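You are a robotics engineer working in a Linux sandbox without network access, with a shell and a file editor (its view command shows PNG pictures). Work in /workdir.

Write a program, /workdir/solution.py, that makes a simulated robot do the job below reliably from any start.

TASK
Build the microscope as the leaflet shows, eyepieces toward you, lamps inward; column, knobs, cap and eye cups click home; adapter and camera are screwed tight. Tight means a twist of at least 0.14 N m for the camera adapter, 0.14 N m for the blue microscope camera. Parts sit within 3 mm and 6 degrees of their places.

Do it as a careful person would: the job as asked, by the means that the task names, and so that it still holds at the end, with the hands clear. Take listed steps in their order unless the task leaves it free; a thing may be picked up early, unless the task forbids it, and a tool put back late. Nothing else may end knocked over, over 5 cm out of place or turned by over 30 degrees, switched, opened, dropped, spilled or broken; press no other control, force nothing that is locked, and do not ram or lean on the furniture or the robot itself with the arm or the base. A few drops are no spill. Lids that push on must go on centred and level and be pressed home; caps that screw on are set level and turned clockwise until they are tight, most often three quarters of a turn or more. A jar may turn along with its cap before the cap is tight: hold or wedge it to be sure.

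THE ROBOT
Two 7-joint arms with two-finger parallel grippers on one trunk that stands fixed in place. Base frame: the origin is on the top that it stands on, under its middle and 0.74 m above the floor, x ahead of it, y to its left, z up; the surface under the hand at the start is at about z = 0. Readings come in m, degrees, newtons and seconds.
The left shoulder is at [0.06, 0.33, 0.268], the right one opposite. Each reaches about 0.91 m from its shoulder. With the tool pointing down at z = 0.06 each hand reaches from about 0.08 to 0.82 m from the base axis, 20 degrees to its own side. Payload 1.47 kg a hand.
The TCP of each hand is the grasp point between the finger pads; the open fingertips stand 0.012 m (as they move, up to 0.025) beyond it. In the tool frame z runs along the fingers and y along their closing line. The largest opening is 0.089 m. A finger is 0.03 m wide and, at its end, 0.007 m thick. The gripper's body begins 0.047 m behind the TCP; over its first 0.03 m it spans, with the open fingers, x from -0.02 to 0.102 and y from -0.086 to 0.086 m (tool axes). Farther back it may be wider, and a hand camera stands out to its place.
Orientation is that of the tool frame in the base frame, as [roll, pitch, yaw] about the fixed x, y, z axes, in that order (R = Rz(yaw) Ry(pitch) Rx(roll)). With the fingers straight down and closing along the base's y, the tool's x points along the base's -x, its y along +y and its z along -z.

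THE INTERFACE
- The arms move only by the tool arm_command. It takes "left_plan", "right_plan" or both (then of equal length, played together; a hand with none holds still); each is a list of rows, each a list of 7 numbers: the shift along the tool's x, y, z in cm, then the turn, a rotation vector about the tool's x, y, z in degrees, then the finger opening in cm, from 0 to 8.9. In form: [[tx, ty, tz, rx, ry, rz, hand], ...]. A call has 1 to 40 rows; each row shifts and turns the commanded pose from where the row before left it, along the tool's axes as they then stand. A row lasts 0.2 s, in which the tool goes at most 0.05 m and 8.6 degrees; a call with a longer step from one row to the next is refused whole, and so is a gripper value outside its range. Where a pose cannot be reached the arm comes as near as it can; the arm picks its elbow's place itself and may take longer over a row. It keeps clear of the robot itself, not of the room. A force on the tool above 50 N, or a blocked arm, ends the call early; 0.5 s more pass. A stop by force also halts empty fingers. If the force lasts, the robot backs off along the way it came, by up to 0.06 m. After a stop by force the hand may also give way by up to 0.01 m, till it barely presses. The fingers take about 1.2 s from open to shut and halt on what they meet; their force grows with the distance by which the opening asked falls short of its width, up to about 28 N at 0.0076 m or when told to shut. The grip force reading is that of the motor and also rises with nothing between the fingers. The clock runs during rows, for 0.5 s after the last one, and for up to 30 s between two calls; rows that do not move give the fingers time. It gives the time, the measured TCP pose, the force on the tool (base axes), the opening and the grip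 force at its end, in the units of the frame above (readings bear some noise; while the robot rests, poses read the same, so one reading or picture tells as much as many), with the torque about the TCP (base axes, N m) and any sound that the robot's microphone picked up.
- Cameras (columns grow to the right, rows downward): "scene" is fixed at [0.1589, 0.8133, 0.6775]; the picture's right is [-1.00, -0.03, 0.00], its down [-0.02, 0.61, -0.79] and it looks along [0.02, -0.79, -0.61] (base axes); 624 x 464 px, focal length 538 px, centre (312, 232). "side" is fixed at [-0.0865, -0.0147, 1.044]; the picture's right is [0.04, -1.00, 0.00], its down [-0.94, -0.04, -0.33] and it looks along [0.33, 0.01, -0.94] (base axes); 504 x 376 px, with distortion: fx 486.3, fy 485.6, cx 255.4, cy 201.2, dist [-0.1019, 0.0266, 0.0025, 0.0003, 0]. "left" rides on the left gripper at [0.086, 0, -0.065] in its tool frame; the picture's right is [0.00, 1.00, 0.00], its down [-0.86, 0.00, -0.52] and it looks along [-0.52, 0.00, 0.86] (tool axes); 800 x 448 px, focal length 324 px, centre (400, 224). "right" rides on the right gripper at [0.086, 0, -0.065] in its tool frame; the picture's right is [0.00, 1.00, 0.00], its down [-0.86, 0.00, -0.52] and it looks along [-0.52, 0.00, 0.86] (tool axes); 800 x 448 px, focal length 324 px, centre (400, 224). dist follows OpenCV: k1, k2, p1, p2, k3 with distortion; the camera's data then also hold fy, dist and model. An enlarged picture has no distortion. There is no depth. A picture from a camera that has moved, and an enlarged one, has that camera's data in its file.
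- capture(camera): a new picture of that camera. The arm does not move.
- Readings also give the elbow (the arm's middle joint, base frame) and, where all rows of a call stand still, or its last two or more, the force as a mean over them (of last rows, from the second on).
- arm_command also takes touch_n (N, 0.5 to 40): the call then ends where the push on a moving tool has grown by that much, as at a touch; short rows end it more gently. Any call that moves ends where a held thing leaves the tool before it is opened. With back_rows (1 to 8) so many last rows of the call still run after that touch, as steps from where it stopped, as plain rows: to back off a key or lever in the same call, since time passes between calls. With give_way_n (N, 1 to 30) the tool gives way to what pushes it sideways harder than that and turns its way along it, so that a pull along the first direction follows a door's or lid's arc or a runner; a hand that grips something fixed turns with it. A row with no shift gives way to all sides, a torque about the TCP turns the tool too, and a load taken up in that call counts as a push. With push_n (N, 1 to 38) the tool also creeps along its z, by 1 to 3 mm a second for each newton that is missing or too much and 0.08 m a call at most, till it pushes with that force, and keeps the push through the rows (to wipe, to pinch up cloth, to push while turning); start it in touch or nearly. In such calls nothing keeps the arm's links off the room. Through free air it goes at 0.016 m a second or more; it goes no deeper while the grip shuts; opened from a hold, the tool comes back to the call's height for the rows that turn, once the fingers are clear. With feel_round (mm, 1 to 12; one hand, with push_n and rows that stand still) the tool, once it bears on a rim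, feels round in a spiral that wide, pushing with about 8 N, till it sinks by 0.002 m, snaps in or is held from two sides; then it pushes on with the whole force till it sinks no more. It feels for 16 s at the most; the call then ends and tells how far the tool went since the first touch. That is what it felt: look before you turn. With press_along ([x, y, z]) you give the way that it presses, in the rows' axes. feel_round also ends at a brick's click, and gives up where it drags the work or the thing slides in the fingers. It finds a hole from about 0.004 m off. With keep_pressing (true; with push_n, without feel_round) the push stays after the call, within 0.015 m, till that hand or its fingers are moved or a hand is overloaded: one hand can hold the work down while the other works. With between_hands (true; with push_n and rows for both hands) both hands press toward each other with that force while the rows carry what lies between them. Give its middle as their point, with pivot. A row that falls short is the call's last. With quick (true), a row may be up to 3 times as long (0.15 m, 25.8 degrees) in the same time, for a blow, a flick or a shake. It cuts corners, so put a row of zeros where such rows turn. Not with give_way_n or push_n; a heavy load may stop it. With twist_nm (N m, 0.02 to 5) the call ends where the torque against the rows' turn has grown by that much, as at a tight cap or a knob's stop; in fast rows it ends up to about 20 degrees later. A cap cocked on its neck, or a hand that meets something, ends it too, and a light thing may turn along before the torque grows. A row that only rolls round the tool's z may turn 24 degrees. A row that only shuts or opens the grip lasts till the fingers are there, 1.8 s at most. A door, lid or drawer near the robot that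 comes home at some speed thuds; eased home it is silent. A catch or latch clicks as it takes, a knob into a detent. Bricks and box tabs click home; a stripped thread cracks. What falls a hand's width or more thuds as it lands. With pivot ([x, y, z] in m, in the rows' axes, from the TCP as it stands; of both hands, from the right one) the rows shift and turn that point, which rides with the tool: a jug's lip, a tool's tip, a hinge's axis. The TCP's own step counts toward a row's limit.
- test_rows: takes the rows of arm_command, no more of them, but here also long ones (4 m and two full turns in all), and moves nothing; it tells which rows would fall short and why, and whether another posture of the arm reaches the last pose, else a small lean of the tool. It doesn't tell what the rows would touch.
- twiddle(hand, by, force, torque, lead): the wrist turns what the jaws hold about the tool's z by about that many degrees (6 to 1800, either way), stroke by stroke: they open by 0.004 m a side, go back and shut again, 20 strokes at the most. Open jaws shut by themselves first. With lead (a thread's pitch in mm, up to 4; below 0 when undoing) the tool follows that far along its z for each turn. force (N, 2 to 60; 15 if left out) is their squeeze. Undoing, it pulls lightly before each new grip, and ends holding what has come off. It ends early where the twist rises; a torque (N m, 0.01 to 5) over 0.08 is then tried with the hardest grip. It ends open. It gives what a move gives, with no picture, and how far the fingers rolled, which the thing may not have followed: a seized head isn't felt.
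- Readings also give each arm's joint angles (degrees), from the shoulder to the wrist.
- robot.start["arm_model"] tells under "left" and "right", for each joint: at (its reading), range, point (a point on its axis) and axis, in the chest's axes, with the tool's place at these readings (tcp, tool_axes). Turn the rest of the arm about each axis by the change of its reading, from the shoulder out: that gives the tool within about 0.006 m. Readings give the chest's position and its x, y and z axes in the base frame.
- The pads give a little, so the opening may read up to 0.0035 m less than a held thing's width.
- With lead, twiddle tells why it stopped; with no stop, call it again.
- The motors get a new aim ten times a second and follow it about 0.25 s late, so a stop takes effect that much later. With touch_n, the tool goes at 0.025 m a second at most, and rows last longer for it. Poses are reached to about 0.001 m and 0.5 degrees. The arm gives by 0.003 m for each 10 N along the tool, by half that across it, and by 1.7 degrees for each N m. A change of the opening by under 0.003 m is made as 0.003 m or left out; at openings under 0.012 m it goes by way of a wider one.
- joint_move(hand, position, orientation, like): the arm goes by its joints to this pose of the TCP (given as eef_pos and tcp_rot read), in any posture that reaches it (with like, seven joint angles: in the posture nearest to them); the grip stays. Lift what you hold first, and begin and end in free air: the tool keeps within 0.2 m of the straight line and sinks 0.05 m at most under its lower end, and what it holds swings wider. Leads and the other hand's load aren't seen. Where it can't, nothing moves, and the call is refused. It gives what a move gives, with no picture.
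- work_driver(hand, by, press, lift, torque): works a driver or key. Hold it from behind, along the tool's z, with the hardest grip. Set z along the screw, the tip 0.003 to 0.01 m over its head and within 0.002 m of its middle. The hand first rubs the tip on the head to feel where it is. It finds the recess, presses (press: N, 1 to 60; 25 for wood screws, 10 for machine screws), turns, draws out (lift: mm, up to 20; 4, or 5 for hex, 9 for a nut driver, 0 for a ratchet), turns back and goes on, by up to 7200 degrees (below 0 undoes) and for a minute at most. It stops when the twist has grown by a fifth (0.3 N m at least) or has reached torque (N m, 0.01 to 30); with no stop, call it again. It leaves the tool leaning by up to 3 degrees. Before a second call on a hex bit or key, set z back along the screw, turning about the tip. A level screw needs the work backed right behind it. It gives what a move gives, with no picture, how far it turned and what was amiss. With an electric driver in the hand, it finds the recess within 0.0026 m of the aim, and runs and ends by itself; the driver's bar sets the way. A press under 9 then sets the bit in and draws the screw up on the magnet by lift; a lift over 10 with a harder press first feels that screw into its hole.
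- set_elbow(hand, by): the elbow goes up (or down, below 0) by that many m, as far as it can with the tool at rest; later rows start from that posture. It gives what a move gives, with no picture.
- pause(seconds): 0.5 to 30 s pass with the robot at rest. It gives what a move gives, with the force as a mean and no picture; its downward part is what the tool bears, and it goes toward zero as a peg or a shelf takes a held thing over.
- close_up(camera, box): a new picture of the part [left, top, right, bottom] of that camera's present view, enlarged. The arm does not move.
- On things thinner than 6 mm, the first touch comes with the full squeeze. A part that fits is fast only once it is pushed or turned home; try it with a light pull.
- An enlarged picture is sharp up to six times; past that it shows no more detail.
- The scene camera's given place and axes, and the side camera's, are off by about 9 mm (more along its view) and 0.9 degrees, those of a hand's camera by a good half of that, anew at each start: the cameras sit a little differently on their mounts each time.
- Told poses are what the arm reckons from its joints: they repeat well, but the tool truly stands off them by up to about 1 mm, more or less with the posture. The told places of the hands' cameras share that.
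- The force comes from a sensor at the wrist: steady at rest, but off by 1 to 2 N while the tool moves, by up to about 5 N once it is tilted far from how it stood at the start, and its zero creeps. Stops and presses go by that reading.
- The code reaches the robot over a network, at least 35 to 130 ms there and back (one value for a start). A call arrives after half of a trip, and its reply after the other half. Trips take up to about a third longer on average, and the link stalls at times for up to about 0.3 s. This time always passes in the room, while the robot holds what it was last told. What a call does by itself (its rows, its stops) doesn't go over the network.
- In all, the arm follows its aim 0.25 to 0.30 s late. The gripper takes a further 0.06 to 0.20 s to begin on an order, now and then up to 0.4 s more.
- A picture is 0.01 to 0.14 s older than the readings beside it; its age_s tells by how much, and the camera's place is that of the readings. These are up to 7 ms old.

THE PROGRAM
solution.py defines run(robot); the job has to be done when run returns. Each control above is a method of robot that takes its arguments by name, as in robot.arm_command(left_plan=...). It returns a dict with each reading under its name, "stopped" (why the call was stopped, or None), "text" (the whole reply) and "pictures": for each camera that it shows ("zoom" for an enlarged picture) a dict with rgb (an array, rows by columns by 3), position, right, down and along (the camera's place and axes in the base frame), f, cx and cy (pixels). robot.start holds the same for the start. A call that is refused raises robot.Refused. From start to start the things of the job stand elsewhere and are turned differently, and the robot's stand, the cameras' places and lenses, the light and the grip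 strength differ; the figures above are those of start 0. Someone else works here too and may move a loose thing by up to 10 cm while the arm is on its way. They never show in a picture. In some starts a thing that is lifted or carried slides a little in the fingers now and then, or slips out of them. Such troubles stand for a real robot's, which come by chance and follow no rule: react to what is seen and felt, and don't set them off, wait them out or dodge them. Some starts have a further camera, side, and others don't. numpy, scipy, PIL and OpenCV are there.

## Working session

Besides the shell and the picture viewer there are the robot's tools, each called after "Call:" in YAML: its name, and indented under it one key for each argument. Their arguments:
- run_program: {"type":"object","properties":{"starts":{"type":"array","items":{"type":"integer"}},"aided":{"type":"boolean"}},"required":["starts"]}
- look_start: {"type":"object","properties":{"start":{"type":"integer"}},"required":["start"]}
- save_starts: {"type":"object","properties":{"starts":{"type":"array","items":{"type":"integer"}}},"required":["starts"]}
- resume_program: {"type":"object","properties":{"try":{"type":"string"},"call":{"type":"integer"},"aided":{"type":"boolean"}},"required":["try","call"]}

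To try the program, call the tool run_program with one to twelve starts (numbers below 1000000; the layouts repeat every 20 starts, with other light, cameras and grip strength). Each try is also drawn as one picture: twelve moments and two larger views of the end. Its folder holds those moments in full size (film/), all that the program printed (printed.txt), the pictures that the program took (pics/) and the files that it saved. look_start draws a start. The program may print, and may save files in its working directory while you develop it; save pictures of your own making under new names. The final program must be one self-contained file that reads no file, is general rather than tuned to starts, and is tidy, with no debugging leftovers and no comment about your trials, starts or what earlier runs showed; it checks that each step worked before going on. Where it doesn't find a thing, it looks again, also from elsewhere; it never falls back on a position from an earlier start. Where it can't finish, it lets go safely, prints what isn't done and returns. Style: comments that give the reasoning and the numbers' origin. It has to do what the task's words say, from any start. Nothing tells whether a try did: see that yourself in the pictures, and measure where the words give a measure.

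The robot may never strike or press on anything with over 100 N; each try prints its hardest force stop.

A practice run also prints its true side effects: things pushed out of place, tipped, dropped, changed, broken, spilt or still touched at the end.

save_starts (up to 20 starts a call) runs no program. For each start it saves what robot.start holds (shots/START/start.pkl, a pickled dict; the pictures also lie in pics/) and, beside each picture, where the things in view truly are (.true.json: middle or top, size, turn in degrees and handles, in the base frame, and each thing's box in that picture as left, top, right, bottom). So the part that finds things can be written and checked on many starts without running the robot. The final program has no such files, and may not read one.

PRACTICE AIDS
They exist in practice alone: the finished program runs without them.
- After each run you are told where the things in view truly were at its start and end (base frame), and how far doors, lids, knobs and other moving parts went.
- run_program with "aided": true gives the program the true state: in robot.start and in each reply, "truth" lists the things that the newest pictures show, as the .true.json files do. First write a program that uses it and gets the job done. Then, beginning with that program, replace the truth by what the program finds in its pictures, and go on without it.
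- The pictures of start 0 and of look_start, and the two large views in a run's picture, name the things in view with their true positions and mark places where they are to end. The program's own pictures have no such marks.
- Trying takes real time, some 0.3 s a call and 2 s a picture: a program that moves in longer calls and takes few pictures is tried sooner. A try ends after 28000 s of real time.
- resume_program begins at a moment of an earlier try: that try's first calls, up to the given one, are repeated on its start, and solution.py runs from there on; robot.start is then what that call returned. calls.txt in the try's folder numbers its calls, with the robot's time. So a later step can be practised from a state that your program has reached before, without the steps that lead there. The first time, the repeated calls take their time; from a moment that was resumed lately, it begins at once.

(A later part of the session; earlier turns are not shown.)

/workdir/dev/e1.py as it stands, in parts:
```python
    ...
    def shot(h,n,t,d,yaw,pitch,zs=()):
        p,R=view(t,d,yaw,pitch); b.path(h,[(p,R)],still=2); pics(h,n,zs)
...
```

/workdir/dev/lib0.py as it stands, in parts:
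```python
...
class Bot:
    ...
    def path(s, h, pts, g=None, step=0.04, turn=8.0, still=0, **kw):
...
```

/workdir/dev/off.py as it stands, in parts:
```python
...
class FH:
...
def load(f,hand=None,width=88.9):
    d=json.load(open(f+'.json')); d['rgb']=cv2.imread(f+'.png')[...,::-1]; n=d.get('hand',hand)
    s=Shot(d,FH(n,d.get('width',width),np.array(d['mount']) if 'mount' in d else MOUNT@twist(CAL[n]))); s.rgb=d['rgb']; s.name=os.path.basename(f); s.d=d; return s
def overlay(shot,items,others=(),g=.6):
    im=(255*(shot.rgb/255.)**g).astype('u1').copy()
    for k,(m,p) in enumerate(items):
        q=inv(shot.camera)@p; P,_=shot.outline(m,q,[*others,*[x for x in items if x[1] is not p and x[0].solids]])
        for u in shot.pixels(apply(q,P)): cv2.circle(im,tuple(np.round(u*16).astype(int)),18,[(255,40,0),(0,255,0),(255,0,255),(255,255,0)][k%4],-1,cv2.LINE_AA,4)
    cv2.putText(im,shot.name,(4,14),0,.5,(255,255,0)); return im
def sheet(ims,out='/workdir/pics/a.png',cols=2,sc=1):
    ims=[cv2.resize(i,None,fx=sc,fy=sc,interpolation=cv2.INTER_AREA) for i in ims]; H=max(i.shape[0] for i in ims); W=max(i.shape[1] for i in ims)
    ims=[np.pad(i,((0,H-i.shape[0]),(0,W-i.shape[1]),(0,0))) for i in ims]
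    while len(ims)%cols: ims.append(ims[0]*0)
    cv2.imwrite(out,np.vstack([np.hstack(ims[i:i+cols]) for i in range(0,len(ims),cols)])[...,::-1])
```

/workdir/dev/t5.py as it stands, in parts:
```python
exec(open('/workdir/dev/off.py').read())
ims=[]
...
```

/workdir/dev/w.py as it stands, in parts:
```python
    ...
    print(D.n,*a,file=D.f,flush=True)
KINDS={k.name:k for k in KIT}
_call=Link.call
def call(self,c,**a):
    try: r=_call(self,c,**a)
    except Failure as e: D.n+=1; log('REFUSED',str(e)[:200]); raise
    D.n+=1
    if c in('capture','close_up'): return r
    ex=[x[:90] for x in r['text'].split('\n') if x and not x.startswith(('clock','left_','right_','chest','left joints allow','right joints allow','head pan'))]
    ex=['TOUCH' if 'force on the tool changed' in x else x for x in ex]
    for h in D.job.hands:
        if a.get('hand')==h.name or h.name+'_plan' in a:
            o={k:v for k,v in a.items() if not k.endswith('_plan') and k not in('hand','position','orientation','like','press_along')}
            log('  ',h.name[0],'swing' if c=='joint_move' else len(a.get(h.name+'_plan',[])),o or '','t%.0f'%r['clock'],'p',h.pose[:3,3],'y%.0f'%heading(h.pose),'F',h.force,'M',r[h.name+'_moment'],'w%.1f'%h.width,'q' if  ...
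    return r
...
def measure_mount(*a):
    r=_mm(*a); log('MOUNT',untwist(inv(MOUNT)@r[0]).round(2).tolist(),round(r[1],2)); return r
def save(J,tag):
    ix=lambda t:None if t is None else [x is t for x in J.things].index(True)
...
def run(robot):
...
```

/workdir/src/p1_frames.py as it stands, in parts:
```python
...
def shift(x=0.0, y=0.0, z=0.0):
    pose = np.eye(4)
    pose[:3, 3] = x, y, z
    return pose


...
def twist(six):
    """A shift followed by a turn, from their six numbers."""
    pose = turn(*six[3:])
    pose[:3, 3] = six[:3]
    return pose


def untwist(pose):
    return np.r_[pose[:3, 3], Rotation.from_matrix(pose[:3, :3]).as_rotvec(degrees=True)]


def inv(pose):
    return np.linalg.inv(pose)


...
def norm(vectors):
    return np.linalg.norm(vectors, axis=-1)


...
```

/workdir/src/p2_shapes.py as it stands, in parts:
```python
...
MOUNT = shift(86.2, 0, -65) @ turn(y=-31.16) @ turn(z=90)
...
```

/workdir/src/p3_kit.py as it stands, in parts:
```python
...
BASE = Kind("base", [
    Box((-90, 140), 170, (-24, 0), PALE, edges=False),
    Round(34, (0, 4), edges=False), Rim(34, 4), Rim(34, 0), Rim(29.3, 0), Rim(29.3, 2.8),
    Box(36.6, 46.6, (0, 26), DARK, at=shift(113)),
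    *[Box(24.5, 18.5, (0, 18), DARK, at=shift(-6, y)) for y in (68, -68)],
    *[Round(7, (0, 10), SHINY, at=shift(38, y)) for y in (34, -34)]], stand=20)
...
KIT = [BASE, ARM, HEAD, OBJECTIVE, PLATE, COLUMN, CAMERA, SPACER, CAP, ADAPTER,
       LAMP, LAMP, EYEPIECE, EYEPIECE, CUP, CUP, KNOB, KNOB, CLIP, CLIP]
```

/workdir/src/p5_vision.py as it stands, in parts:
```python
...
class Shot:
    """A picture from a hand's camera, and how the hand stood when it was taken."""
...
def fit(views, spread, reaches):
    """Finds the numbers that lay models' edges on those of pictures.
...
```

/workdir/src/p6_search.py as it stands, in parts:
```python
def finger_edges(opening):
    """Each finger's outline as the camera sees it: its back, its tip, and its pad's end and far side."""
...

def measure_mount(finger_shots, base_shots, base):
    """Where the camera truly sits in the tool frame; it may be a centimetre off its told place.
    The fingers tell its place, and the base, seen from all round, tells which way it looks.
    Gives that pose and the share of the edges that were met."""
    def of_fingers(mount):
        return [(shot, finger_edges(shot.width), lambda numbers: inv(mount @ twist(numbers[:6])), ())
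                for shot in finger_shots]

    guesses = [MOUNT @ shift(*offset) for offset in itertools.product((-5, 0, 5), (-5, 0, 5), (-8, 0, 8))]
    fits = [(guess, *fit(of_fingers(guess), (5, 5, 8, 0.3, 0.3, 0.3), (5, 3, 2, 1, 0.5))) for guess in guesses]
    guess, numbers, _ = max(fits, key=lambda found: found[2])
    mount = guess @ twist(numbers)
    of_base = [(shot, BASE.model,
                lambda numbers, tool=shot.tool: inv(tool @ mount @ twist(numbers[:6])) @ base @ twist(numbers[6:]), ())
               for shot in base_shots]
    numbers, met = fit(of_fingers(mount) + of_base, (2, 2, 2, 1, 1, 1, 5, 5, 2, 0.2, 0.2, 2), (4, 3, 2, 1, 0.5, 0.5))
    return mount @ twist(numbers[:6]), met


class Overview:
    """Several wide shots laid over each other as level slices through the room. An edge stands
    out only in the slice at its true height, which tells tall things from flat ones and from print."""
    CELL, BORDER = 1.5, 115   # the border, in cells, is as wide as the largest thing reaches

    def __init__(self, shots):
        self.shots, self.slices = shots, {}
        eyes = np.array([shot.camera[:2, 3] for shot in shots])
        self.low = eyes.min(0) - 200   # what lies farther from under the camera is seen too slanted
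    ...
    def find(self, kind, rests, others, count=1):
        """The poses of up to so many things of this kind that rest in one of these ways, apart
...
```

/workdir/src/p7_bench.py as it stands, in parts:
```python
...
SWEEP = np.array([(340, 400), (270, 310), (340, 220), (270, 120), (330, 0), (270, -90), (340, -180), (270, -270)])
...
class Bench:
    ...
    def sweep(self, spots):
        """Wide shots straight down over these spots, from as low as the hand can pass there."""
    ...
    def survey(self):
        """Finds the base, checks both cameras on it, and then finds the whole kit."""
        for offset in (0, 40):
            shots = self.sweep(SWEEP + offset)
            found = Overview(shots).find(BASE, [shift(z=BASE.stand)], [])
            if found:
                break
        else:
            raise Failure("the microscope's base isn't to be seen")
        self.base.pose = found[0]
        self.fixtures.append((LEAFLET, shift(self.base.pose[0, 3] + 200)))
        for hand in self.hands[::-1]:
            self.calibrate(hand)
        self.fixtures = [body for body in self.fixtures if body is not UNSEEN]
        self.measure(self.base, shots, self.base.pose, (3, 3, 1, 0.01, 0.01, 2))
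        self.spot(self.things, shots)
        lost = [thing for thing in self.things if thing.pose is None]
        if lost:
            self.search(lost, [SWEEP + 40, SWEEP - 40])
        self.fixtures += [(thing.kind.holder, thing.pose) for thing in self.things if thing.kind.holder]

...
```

Call:
run_program:
  starts: [0,5,11,16]

```text
start 0: the program ran to its end; ended at 68 s after 36 calls; force stops 0; side effects: none; picture: runs/016_start0/film.png
truly, at the start (base frame, m): stage plate middle [0.199, 0.269, 0.009], turned -99.0 degrees; stage clip middle [0.203, 0.335, 0.019], turned -90.0 degrees; stage clip middle [0.203, 0.39, 0.019], turned -90.0 degrees; spot lamp middle [0.272, -0.158, 0.045], turned -90.0 degrees; spot lamp middle [0.272, -0.224, 0.045], turned -90.0 degrees; height spacer middle [0.272, 0.239, 0.025], turned -91.0 degrees; focus arm middle [0.34, 0.314, 0.026], turned -90.0 degrees; objective lens middle [0.381, -0.056, 0.03], turned -87.0 degrees; microscope head middle [0.379, -0.178, 0.056], turned -90.0 degrees; eyepiece middle [0.198, -0.148, 0.03], turned -90.0 degrees; eyepiece middle [0.198, -0.214, 0.03], turned -90.0 degrees; microscope column middle [0.37, 0.402, 0.093], turned -90.0 degrees; focus knob middle [0.19, -0.075, 0.021], turned 0.0 degrees; focus knob middle [0.256, -0.065, 0.021], turned 0.0 degrees; column cap middle [0.348, 0.223, 0.011], turned -83.0 degrees; rubber eye cup middle [0.209, -0.273, 0.013], turned -88.0 degrees
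truly, at the end (base frame, m): stage plate middle [0.199, 0.269, 0.009], turned -99.0 degrees; stage clip middle [0.203, 0.335, 0.019], turned -90.0 degrees; stage clip middle [0.203, 0.39, 0.019], turned -90.0 degrees; spot lamp middle [0.272, -0.158, 0.045], turned -90.0 degrees; spot lamp middle [0.272, -0.224, 0.045], turned -90.0 degrees; height spacer middle [0.272, 0.239, 0.025], turned -91.0 degrees; focus arm middle [0.34, 0.314, 0.026], turned -90.0 degrees; objective lens middle [0.381, -0.056, 0.03], turned -87.0 degrees; microscope head middle [0.379, -0.178, 0.056], turned -90.0 degrees; eyepiece middle [0.198, -0.148, 0.03], turned -90.0 degrees; eyepiece middle [0.198, -0.214, 0.03], turned -90.0 degrees; microscope column middle [0.37, 0.402, 0.093], turned -90.0 degrees; focus knob middle [0.19, -0.075, 0.021], turned 0.0 degrees; focus knob middle [0.256, -0.065, 0.021], turned 0.0 degrees; column cap middle [0.348, 0.223, 0.011], turned -83.0 degrees; rubber eye cup middle [0.209, -0.273, 0.013], turned -88.0 degrees
FAILED survey Failure("the microscope's base isn't to be seen")

start 5: the program ran to its end; ended at 152 s after 147 calls; force stops 0; side effects: none; picture: runs/016_start5/film.png
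truly, at the start (base frame, m): stage plate middle [0.199, 0.256, 0.009], turned -98.0 degrees; stage clip middle [0.203, 0.335, 0.019], turned -90.0 degrees; stage clip middle [0.203, 0.39, 0.019], turned -90.0 degrees; spot lamp middle [0.272, -0.158, 0.045], turned -90.0 degrees; spot lamp middle [0.272, -0.224, 0.045], turned -90.0 degrees; height spacer middle [0.3, 0.232, 0.025], turned -63.0 degrees; focus arm middle [0.34, 0.314, 0.026], turned -90.0 degrees; objective lens middle [0.388, -0.052, 0.03], turned -96.0 degrees; microscope head middle [0.379, -0.178, 0.056], turned -90.0 degrees; eyepiece middle [0.198, -0.148, 0.03], turned -90.0 degrees; eyepiece middle [0.198, -0.214, 0.03], turned -90.0 degrees; microscope column middle [0.37, 0.402, 0.093], turned -90.0 degrees; focus knob middle [0.19, -0.075, 0.021], turned 0.0 degrees; focus knob middle [0.256, -0.065, 0.021], turned 0.0 degrees; column cap middle [0.373, 0.247, 0.011], turned -92.0 degrees; rubber eye cup middle [0.204, -0.28, 0.013], turned -86.0 degrees
truly, at the end (base frame, m): stage plate middle [0.199, 0.256, 0.009], turned -98.0 degrees; stage clip middle [0.203, 0.335, 0.019], turned -90.0 degrees; stage clip middle [0.203, 0.39, 0.019], turned -90.0 degrees; spot lamp middle [0.272, -0.158, 0.045], turned -90.0 degrees; spot lamp middle [0.272, -0.224, 0.045], turned -90.0 degrees; height spacer middle [0.3, 0.232, 0.025], turned -63.0 degrees; focus arm middle [0.34, 0.314, 0.026], turned -90.0 degrees; objective lens middle [0.388, -0.052, 0.03], turned -96.0 degrees; microscope head middle [0.379, -0.178, 0.056], turned -90.0 degrees; eyepiece middle [0.198, -0.148, 0.03], turned -90.0 degrees; eyepiece middle [0.198, -0.214, 0.03], turned -90.0 degrees; microscope column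 middle [0.37, 0.402, 0.093], turned -90.0 degrees; focus knob middle [0.19, -0.075, 0.021], turned 0.0 degrees; focus knob middle [0.256, -0.065, 0.021], turned 0.0 degrees; column cap middle [0.373, 0.247, 0.011], turned -92.0 degrees; rubber eye cup middle [0.204, -0.28, 0.013], turned -86.0 degrees

start 11: the program ran to its end; ended at 69 s after 36 calls; force stops 0; side effects: none; picture: runs/016_start11/film.png
truly, at the start (base frame, m): stage plate middle [0.205, 0.25, 0.009], turned -90.0 degrees; stage clip middle [0.203, 0.335, 0.019], turned -90.0 degrees; stage clip middle [0.203, 0.39, 0.019], turned -90.0 degrees; spot lamp middle [0.272, -0.158, 0.045], turned -90.0 degrees; spot lamp middle [0.272, -0.224, 0.045], turned -90.0 degrees; height spacer middle [0.287, 0.231, 0.025], turned -113.0 degrees; focus arm middle [0.34, 0.314, 0.026], turned -90.0 degrees; objective lens middle [0.382, -0.074, 0.03], turned -90.0 degrees; microscope head middle [0.379, -0.178, 0.056], turned -90.0 degrees; eyepiece middle [0.198, -0.148, 0.03], turned -90.0 degrees; eyepiece middle [0.198, -0.214, 0.03], turned -90.0 degrees; microscope column middle [0.37, 0.402, 0.093], turned -90.0 degrees; focus knob middle [0.19, -0.075, 0.021], turned 0.0 degrees; focus knob middle [0.256, -0.065, 0.021], turned 0.0 degrees; column cap middle [0.35, 0.243, 0.011], turned -102.0 degrees; rubber eye cup middle [0.198, -0.294, 0.013], turned -91.0 degrees
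truly, at the end (base frame, m): stage plate middle [0.205, 0.25, 0.009], turned -90.0 degrees; stage clip middle [0.203, 0.335, 0.019], turned -90.0 degrees; stage clip middle [0.203, 0.39, 0.019], turned -90.0 degrees; spot lamp middle [0.272, -0.158, 0.045], turned -90.0 degrees; spot lamp middle [0.272, -0.224, 0.045], turned -90.0 degrees; height spacer middle [0.287, 0.231, 0.025], turned -113.0 degrees; focus arm middle [0.34, 0.314, 0.026], turned -90.0 degrees; objective lens middle [0.382, -0.074, 0.03], turned -90.0 degrees; microscope head middle [0.379, -0.178, 0.056], turned -90.0 degrees; eyepiece middle [0.198, -0.148, 0.03], turned -90.0 degrees; eyepiece middle [0.198, -0.214, 0.03], turned -90.0 degrees; microscope column middle [0.37, 0.402, 0.093], turned -90.0 degrees; focus knob middle [0.19, -0.075, 0.021], turned 0.0 degrees; focus knob middle [0.256, -0.065, 0.021], turned 0.0 degrees; column cap middle [0.35, 0.243, 0.011], turned -102.0 degrees; rubber eye cup middle [0.198, -0.294, 0.013], turned -91.0 degrees
FAILED survey Failure("the microscope's base isn't to be seen")

start 16: the program ran to its end; ended at 64 s after 36 calls; force stops 0; side effects: none; picture: runs/016_start16/film.png
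truly, at the start (base frame, m): stage plate middle [0.2, 0.258, 0.009], turned -92.0 degrees; stage clip middle [0.203, 0.335, 0.019], turned -90.0 degrees; stage clip middle [0.203, 0.39, 0.019], turned -90.0 degrees; spot lamp middle [0.272, -0.158, 0.045], turned -90.0 degrees; spot lamp middle [0.272, -0.224, 0.045], turned -90.0 degrees; height spacer middle [0.298, 0.226, 0.025], turned -86.0 degrees; focus arm middle [0.34, 0.314, 0.026], turned -90.0 degrees; objective lens middle [0.39, -0.078, 0.03], turned -88.0 degrees; microscope head middle [0.379, -0.178, 0.056], turned -90.0 degrees; eyepiece middle [0.198, -0.148, 0.03], turned -90.0 degrees; eyepiece middle [0.198, -0.214, 0.03], turned -90.0 degrees; microscope column middle [0.37, 0.402, 0.093], turned -90.0 degrees; focus knob middle [0.19, -0.075, 0.021], turned 0.0 degrees; focus knob middle [0.256, -0.065, 0.021], turned 0.0 degrees; column cap middle [0.356, 0.235, 0.011], turned -80.0 degrees; rubber eye cup middle [0.206, -0.286, 0.013], turned -83.0 degrees
truly, at the end (base frame, m): stage plate middle [0.2, 0.258, 0.009], turned -92.0 degrees; stage clip middle [0.203, 0.335, 0.019], turned -90.0 degrees; stage clip middle [0.203, 0.39, 0.019], turned -90.0 degrees; spot lamp middle [0.272, -0.158, 0.045], turned -90.0 degrees; spot lamp middle [0.272, -0.224, 0.045], turned -90.0 degrees; height spacer middle [0.298, 0.226, 0.025], turned -86.0 degrees; focus arm middle [0.34, 0.314, 0.026], turned -90.0 degrees; objective lens middle [0.39, -0.078, 0.03], turned -88.0 degrees; microscope head middle [0.379, -0.178, 0.056], turned -90.0 degrees; eyepiece middle [0.198, -0.148, 0.03], turned -90.0 degrees; eyepiece middle [0.198, -0.214, 0.03], turned -90.0 degrees; microscope column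 middle [0.37, 0.402, 0.093], turned -90.0 degrees; focus knob middle [0.19, -0.075, 0.021], turned 0.0 degrees; focus knob middle [0.256, -0.065, 0.021], turned 0.0 degrees; column cap middle [0.356, 0.235, 0.011], turned -80.0 degrees; rubber eye cup middle [0.206, -0.286, 0.013], turned -83.0 degrees
FAILED survey Failure("the microscope's base isn't to be seen")
```

```bash
cd /workdir; grep -h "FIND base" runs/016_*/log.txt; grep -v "^[0-9]* *[lr] [0-9s]" runs/016_start5/log.txt | cut -c1-220; ls runs/016_start5/pics | sed -n 9,14p; grep -c . runs/016_start5/calls.txt; grep "  [lr] swing" runs/016_start5/log.txt | tail -14 | cut -c1-150
```

```text
18 FIND base [] [(0.38, 0.83), (0.25, 0.67), (0.2, 0.64)]
36 FIND base [] [(0.38, 0.81), (0.23, 0.7), (0.22, 0.66)]
18 FIND base [] [(0.34, 0.84), (0.27, 0.54), (0.23, 0.62)]
36 FIND base [] [(0.4, 0.81), (0.25, 0.6), (0.28, 0.52)]
18 FIND base [] [(0.42, 0.85), (0.25, 0.67), (0.28, 0.58)]
36 FIND base [] [(0.4, 0.84), (0.26, 0.66), (0.21, 0.72)]
18 FIND base [array([259.3,  89.6,  23.6,   0. ,   0. ,   0.2])] [(0.56, 0.84), (0.23, 0.71), (0.22, 0.67)]
18 FIND base [array([259.3,  89.6,  23.6,   0. ,   0. ,   0.2])] [(0.56, 0.84), (0.23, 0.71), (0.22, 0.67)]
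30 MOUNT [0.6, 1.64, -6.04, 0.66, 0.34, -0.03] 0.88
43 MOUNT [0.92, 2.07, -0.43, 0.45, 0.0, 0.08] 0.89
43 SEE base [3, 5, 7, 9, 12, 14, 16, 18] True met [0.78] moved [ 0.8  0.3 -1.1  0.   0.  -0.1] at [260.1  89.9  22.5   0.    0.    0.1]
43 FIND focus arm [array([401.3, 314.8,   4.9,   0. ,   0. ,  -0.1])] [(0.69, 0.87), (0.3, 0.68), (0.33, 0.54)]
43 FIND microscope head [array([ 390.7, -178.5,    6.2,   -0. ,   -0. ,   -0.2])] [(0.6, 0.83), (0.35, 0.67), (0.28, 0.62)]
43 FIND objective lens [array([387.9, -52.2,   2.6,   0. ,  -0. ,   0.2])] [(0.67, 0.76), (0.3, 0.36), (0.23, 0.39)]
43 FIND stage plate [array([198.4, 256.9,   3.4,   0. ,  -0. ,  -0.1])] [(0.9, 0.77), (0.35, 0.53), (0.29, 0.39)]
43 FIND column [array([368.6, 402.3,   2.3,   0. ,   0. ,   0.3])] [(0.73, 0.74), (0.26, 0.87), (0.21, 0.87)]
43 FIND microscope camera [array([ 351.5, -275.9,    3.6,   -0. ,   -0. ,   19.4])] [(0.84, 0.81)]
43 FIND height spacer [array([300. , 232.4,   2.4,   0. ,   0. ,  27.7])] [(0.78, 0.75), (0.28, 0.47), (0.25, 0.41)]
43 FIND column cap [array([373.1, 248.2,   1.4,   0. ,  -0. ,  -1.7])] [(0.78, 0.8), (0.47, 0.65), (0.47, 0.49)]
43 FIND camera adapter [array([314.6, -63. ,   2.6,  -0. ,  -0. ,   0.1])] [(0.77, 0.74), (0.48, 0.56), (0.48, 0.54)]
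43 FIND spot lamp [array([ 272. , -149.9,    3.5,    0. ,   -0. ,   91.2]), array([ 271.9, -215.8,    3. ,    0. ,   -0. ,   91.7])] [(0.64, 0.86), (0.62, 0.83), (0.37, 0.79)]
43 FIND eyepiece [array([ 198.1, -215.2,    5.5,   -0. ,   -0. ,    0. ]), array([ 198.3, -149. ,    6.1,   -0. ,   -0. ,    0. ])] [(0.59, 0.6), (0.57, 0.52), (0.4, 0.39)]
43 FIND eye cup [array([ 204.2, -281.9,    2.9,   -0. ,    0. ,    0.1]), array([ 282.6, -289.1,    3. ,    0. ,   -0. ,    0.1])] [(0.68, 0.56), (0.65, 0.58), (0.46, 0.5)]
43 FIND focus knob [array([255.8, -62.3,  19.7,  -0. ,  -0. , -88.9]), array([189. , -79.4,  17.7,  -0. ,   0. ,  87.6])] [(0.65, 0.75), (0.64, 0.67), (0.56, 0.52)]
43 FIND stage clip [array([214.6, 390.2,   6.4,   0. ,   0. ,   0.4]), array([214.5, 335. ,   7.2,   0. ,   0. ,  -0.3])] [(0.79, 0.9), (0.8, 0.86), (0.4, 0.93)]
004_left.json
004_left.png
006_left.json
006_left.png
008_left.json
008_left.png
147
41    l swing  t76 p [289.6  89.8 248.5] y60 F [-0.3 -0.1  0. ] M [0.0, -0.05, 0.0] w88.7 q [ 42 -28   3 140   2  68 104] 
44    l swing  t108 p [300.  414.2 224.7] y90 F [-0.3 -0.2 -0.1] M [0.02, -0.06, 0.01] w88.7 q [-20 -45   0 154   1  71  70] 
51    l swing  t111 p [355.8 361.2 224.2] y30 F [-0.3  0.2 -0.2] M [-0.03, -0.07, 0.01] w88.7 q [ -6 -34   0 148   0  66  24] 
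58    l swing  t113 p [355.4 257.9 224.8] y-30 F [-0.1  0.  -0.2] M [0.0, -0.02, 0.0] w88.7 q [ 14 -33   0 147   0  66 -16] 
66    l swing  t117 p [300.2 205.4 184.4] y-90 F [-0.1  0.1 -0.2] M [-0.01, -0.03, 0.02] w88.7 q [ 28 -39   0 158   0  61 -63] 
73    l swing  t120 p [244.8 257.3 184.8] y-150 F [ 0.1  0.  -0.2] M [-0.01, 0.0, 0.02] w88.7 q [  21  -60    0  168    0   73 -129] 
80    l swing  t126 p [245.4 361.7 184.8] y150 F [-0.1  0.  -0.3] M [0.0, -0.03, 0.0] w88.7 q [-34 -67  20 168  19  79 121] 
87    l swing  t130 p [299.8 619.1 349.9] y50 F [0. 0. 0.] M [0.0, -0.02, 0.02] w88.7 q [-49 -20  -1 116  -1  83   0] 
88    r swing  t132 p [300.1 -66.2 185. ] y90 F [ 0.   0.5 -0.3] M [-0.06, -0.01, 0.0] w88.7 q [ 27 -20  20 143   8  56 -49] 
98    r swing  t135 p [ 356.5 -118.3  185.1] y30 F [-0.2  0.2  0.1] M [-0.03, -0.03, 0.01] w88.7 q [ 13 -19  21 142   8  56  -1] 
108    r swing  t138 p [ 355.8 -222.   185.5] y-30 F [-0.2  0.1 -0.1] M [-0.02, -0.03, -0.01] w88.7 q [ -1 -30  20 150  11  58  40] 
118    r swing  t141 p [ 300.8 -274.6  185. ] y-90 F [ 0.2  0.2 -0.2] M [-0.02, 0.02, 0.01] w88.7 q [ -9 -48  20 160  16  66  88] 
128    r swing  t144 p [ 245.7 -222.4  185. ] y-150 F [ 0.4 -0.3  0.1] M [0.05, 0.05, -0.01] w88.7 q [-19 -71  40 162  38  85 143] 
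138    r swing  t151 p [ 244.9 -118.2  185.9] y150 F [ 0.1  0.1 -0.1] M [-0.02, -0.01, -0.01] w88.7 q [   3  -48   42  154   32   69 -129] 
```

```bash
cd /workdir; python3 - <<'E'
s=open('/workdir/src/p6_search.py').read()
i=s.index("def measure_mount("); j=s.index("class Overview")
s=s[:i]+'''def finger_views(shots, mount):
    return [(shot, finger_edges(shot.width), lambda numbers: inv(mount @ twist(numbers[:6])), ()) for shot in shots]


def rough_mount(shots):
    """Where the camera truly sits in the tool frame, by the fingers in these shots. It may be
    a centimetre off its told place, so the fit starts from many guesses."""
    guesses = [MOUNT @ shift(*offset) for offset in itertools.product((-5, 0, 5), (-5, 0, 5), (-8, 0, 8))]
    fits = [(guess, *fit(finger_views(shots, guess), (5, 5, 8, 0.2, 0.2, 0.2), (5, 3, 2, 1, 1))) for guess in guesses]
    guess, numbers, _ = max(fits, key=lambda found: found[2])
    return guess @ twist(numbers)


def fine_mount(finger_shots, base_shots, base):
    """The same more closely: the fingers tell the camera's place, and the base, seen from all
    round, tells which way it looks. Gives the share of the edges that were met as well."""
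    mount = rough_mount(finger_shots)
    base_views = [(shot, BASE.model, lambda numbers, tool=shot.tool:
                   inv(tool @ mount @ twist(numbers[:6])) @ base @ twist(numbers[6:]), ()) for shot in base_shots]
    numbers, met = fit(finger_views(finger_shots, mount) + base_views,
                       (2, 2, 2, 1, 1, 1, 5, 5, 2, 0.2, 0.2, 2), (4, 3, 2, 1, 0.5, 0.5))
    return mount @ twist(numbers[:6]), met


'''+s[j:]
open('/workdir/src/p6_search.py','w').write(s)
s=open('/workdir/src/p7_bench.py').read()
s=s.replace("measure_mount(","fine_mount(").replace('''            shots = self.sweep(SWEEP + offset)
''','''            shots = self.sweep(SWEEP + offset)
            for hand in self.hands:
                hand.mount = rough_mount([shot for shot in shots if shot.hand is hand])
''')
open('/workdir/src/p7_bench.py','w').write(s)
for f in('w','mock','t3'):
    s=open(f'/workdir/dev/{f}.py').read().replace('measure_mount','fine_mount')
    if f=='w': s=s.replace("round(r[1],2)); return r\ndef save","round(r[1],2)); return r\ndef save")
    open(f'/workdir/dev/{f}.py','w').write(s)
s=open('/workdir/dev/off.py').read()
s+='''
KINDS={k.name:k for k in KIT}
def shots_of(run,want=lambda n,m:True):
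    M=pickle.load(open(f'/workdir/runs/{run}/meta.pkl','rb')); o=[]
    for n,m in M.items():
        if not want(n,m): continue
        f=glob.glob(f'/workdir/runs/{run}/pics/{n+1:03d}_*.json')
        if not f: continue
        f=f[0][:-5]; d=json.load(open(f+'.json')); d['rgb']=cv2.imread(f+'.png')[...,::-1]; h=FH(m['hand'],m['width'],m['mount'])
        if m['held']: h.part=type('T',(),dict(kind=KINDS[m['held'][0]])); h.hold=m['held'][1]
        s=Shot(d,h); s.rgb=d['rgb']; s.name='%s %d %s'%(run[:3]+run[9:],n,m['step']); s.m=m; s.n=n; s.bodies=lambda but,m=m:[(KINDS[k].model,p) for k,p in m['things'] if not(k==but[0] and norm(p[:3,3]-but[1][:3,3])<15)]; o.append(s)
    return o
'''
open('/workdir/dev/off.py','w').write(s)
E
cat runs/016_start5/pics/004_left.json; grep "^2 " runs/016_start5/log.txt; cat > dev/t7.py <<'E'
exec(open('/workdir/dev/off.py').read())
for r in('016_start0','016_start5','016_start11','016_start16'):
    S=shots_of(r,lambda n,m:n<=18)
    for h in('left','right'):
        m=rough_mount([s for s in S if s.hand.name==h]); print(r,h,untwist(inv(MOUNT)@m))
        for s in S:
            if s.hand.name==h: s.hand.mount=m
    V=Overview(S); print([untwist(p) for p in V.find(BASE,[shift(z=24)],[])],[m[0] for m in V.last[:2]])
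S=shots_of('016_start5',lambda n,m:m['step'] in('focus arm','microscope head','column'))
sheet([overlay(s,[(KINDS[k].model,p) for k,p in s.m['fits']]) for s in S],cols=3,sc=.66)
E
python3 dev/t7.py
```

```text
{"position": [0.3405, 0.4001, 0.3799], "right": [1.0, 0.0016, -0.0012], "down": [0.0016, -1.0, 0.001], "along": [-0.0012, -0.001, -1.0], "f": 324.3, "cx": 400.0, "cy": 224.0, "age_s": 0.034}2    l swing  t10 p [340.6 359.9 279.8] y90 F [ 0.3  0.1 -0.1] M [0.0, 0.02, 0.03] w88.7 q [ 19 -35  -1 143 -30  84 115] 
016_start0 left [-0.81 -1.44  8.63  0.18  0.04  0.07]
016_start0 right [ 4.73 -4.07  5.88  0.16 -0.23 -0.28]
[array([260.24,  89.11,  26.17,   0.  ,   0.  ,  -0.2 ])] [np.float64(0.6507024265644955), np.float64(0.145233525271913)]
016_start5 left [ 0.92  1.73 -0.29  0.29  0.03  0.11]
016_start5 right [ 1.16  1.05 -5.44  0.32  0.09  0.05]
[array([260.87,  90.22,  24.36,   0.  ,   0.  ,   0.14])] [np.float64(0.7374887623614025), np.float64(0.15570719602977667)]
016_start11 left [  3.28  -0.22 -10.27   0.34  -0.09  -0.23]
016_start11 right [ 3.88  1.57 -8.22  0.1   0.04 -0.01]
[array([261.14,  87.74,  23.77,   0.  ,   0.  ,  -0.01])] [np.float64(0.8012135221034383), np.float64(0.14522821576763487)]
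016_start16 left [ 1.49  5.34 -3.16  0.27  0.24  0.4 ]
016_start16 right [-3.17 -1.73 -1.44  0.17 -0.19 -0.2 ]
[array([258.94,  92.86,  19.96,   0.  ,   0.  ,  -0.21])] [np.float64(0.6566765578635014), np.float64(0.13209915280828366)]
```

View /workdir/pics/a.png

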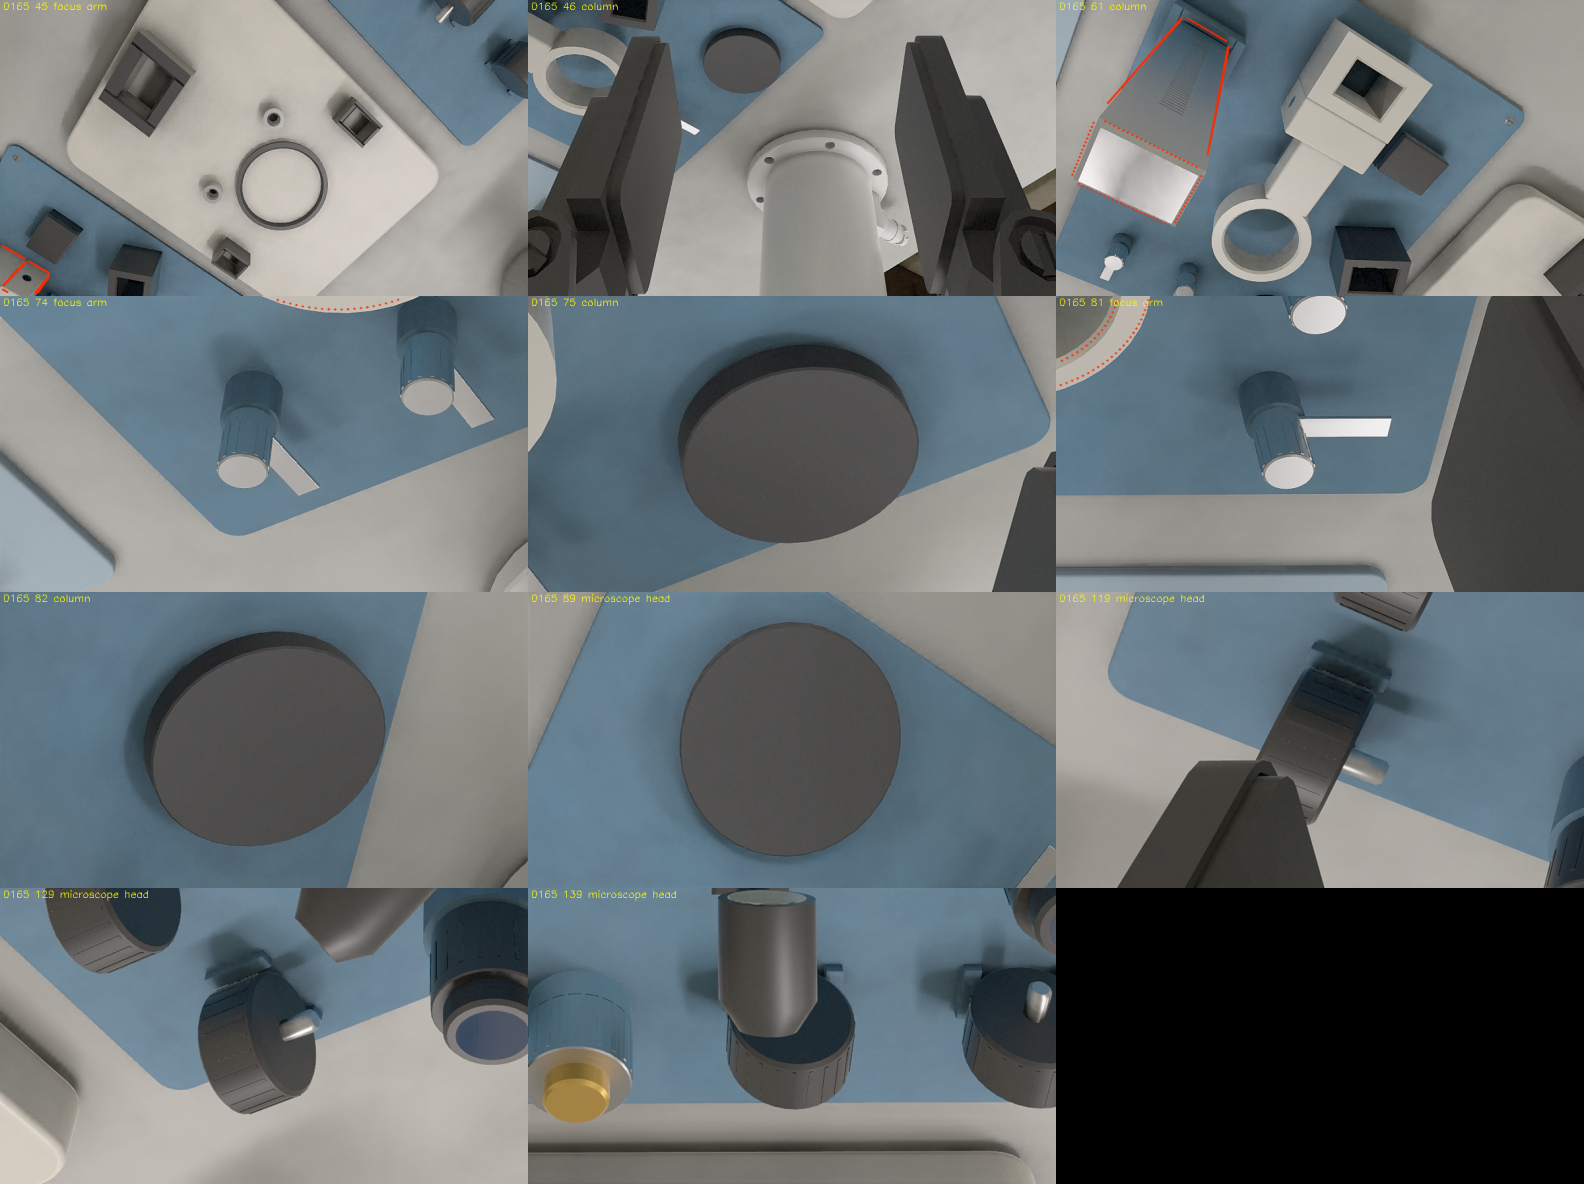

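```bash
cd /workdir; python3 - <<'E'
s=open('/workdir/dev/off.py').read()
s=s.replace("""    for n,m in M.items():
        if not want(n,m): continue
        f=glob.glob(f'/workdir/runs/{run}/pics/{n+1:03d}_*.json')
        if not f: continue
        f=f[0][:-5];""","""    FS=sorted([f for f in glob.glob(f'/workdir/runs/{run}/pics/*.json') if '/000_' not in f and 'true' not in f],key=lambda f:int(os.path.basename(f).split('_')[0]))[-len(M):]
    assert len(FS)==len(M),(len(FS),len(M))
    for (n,m),f in zip(M.items(),FS):
        if not want(n,m): continue
        f=f[:-5];""")
open('/workdir/dev/off.py','w').write(s)
E
cat > dev/t7.py <<'E'
exec(open('/workdir/dev/off.py').read())
S=shots_of('016_start5',lambda n,m:m['step'] in('focus arm','microscope head','column'))
sheet([overlay(s,[(KINDS[k].model,p) for k,p in s.m['fits']]) for s in S],cols=3,sc=.66)
E
python3 dev/t7.py
```

```text
(no output)
```

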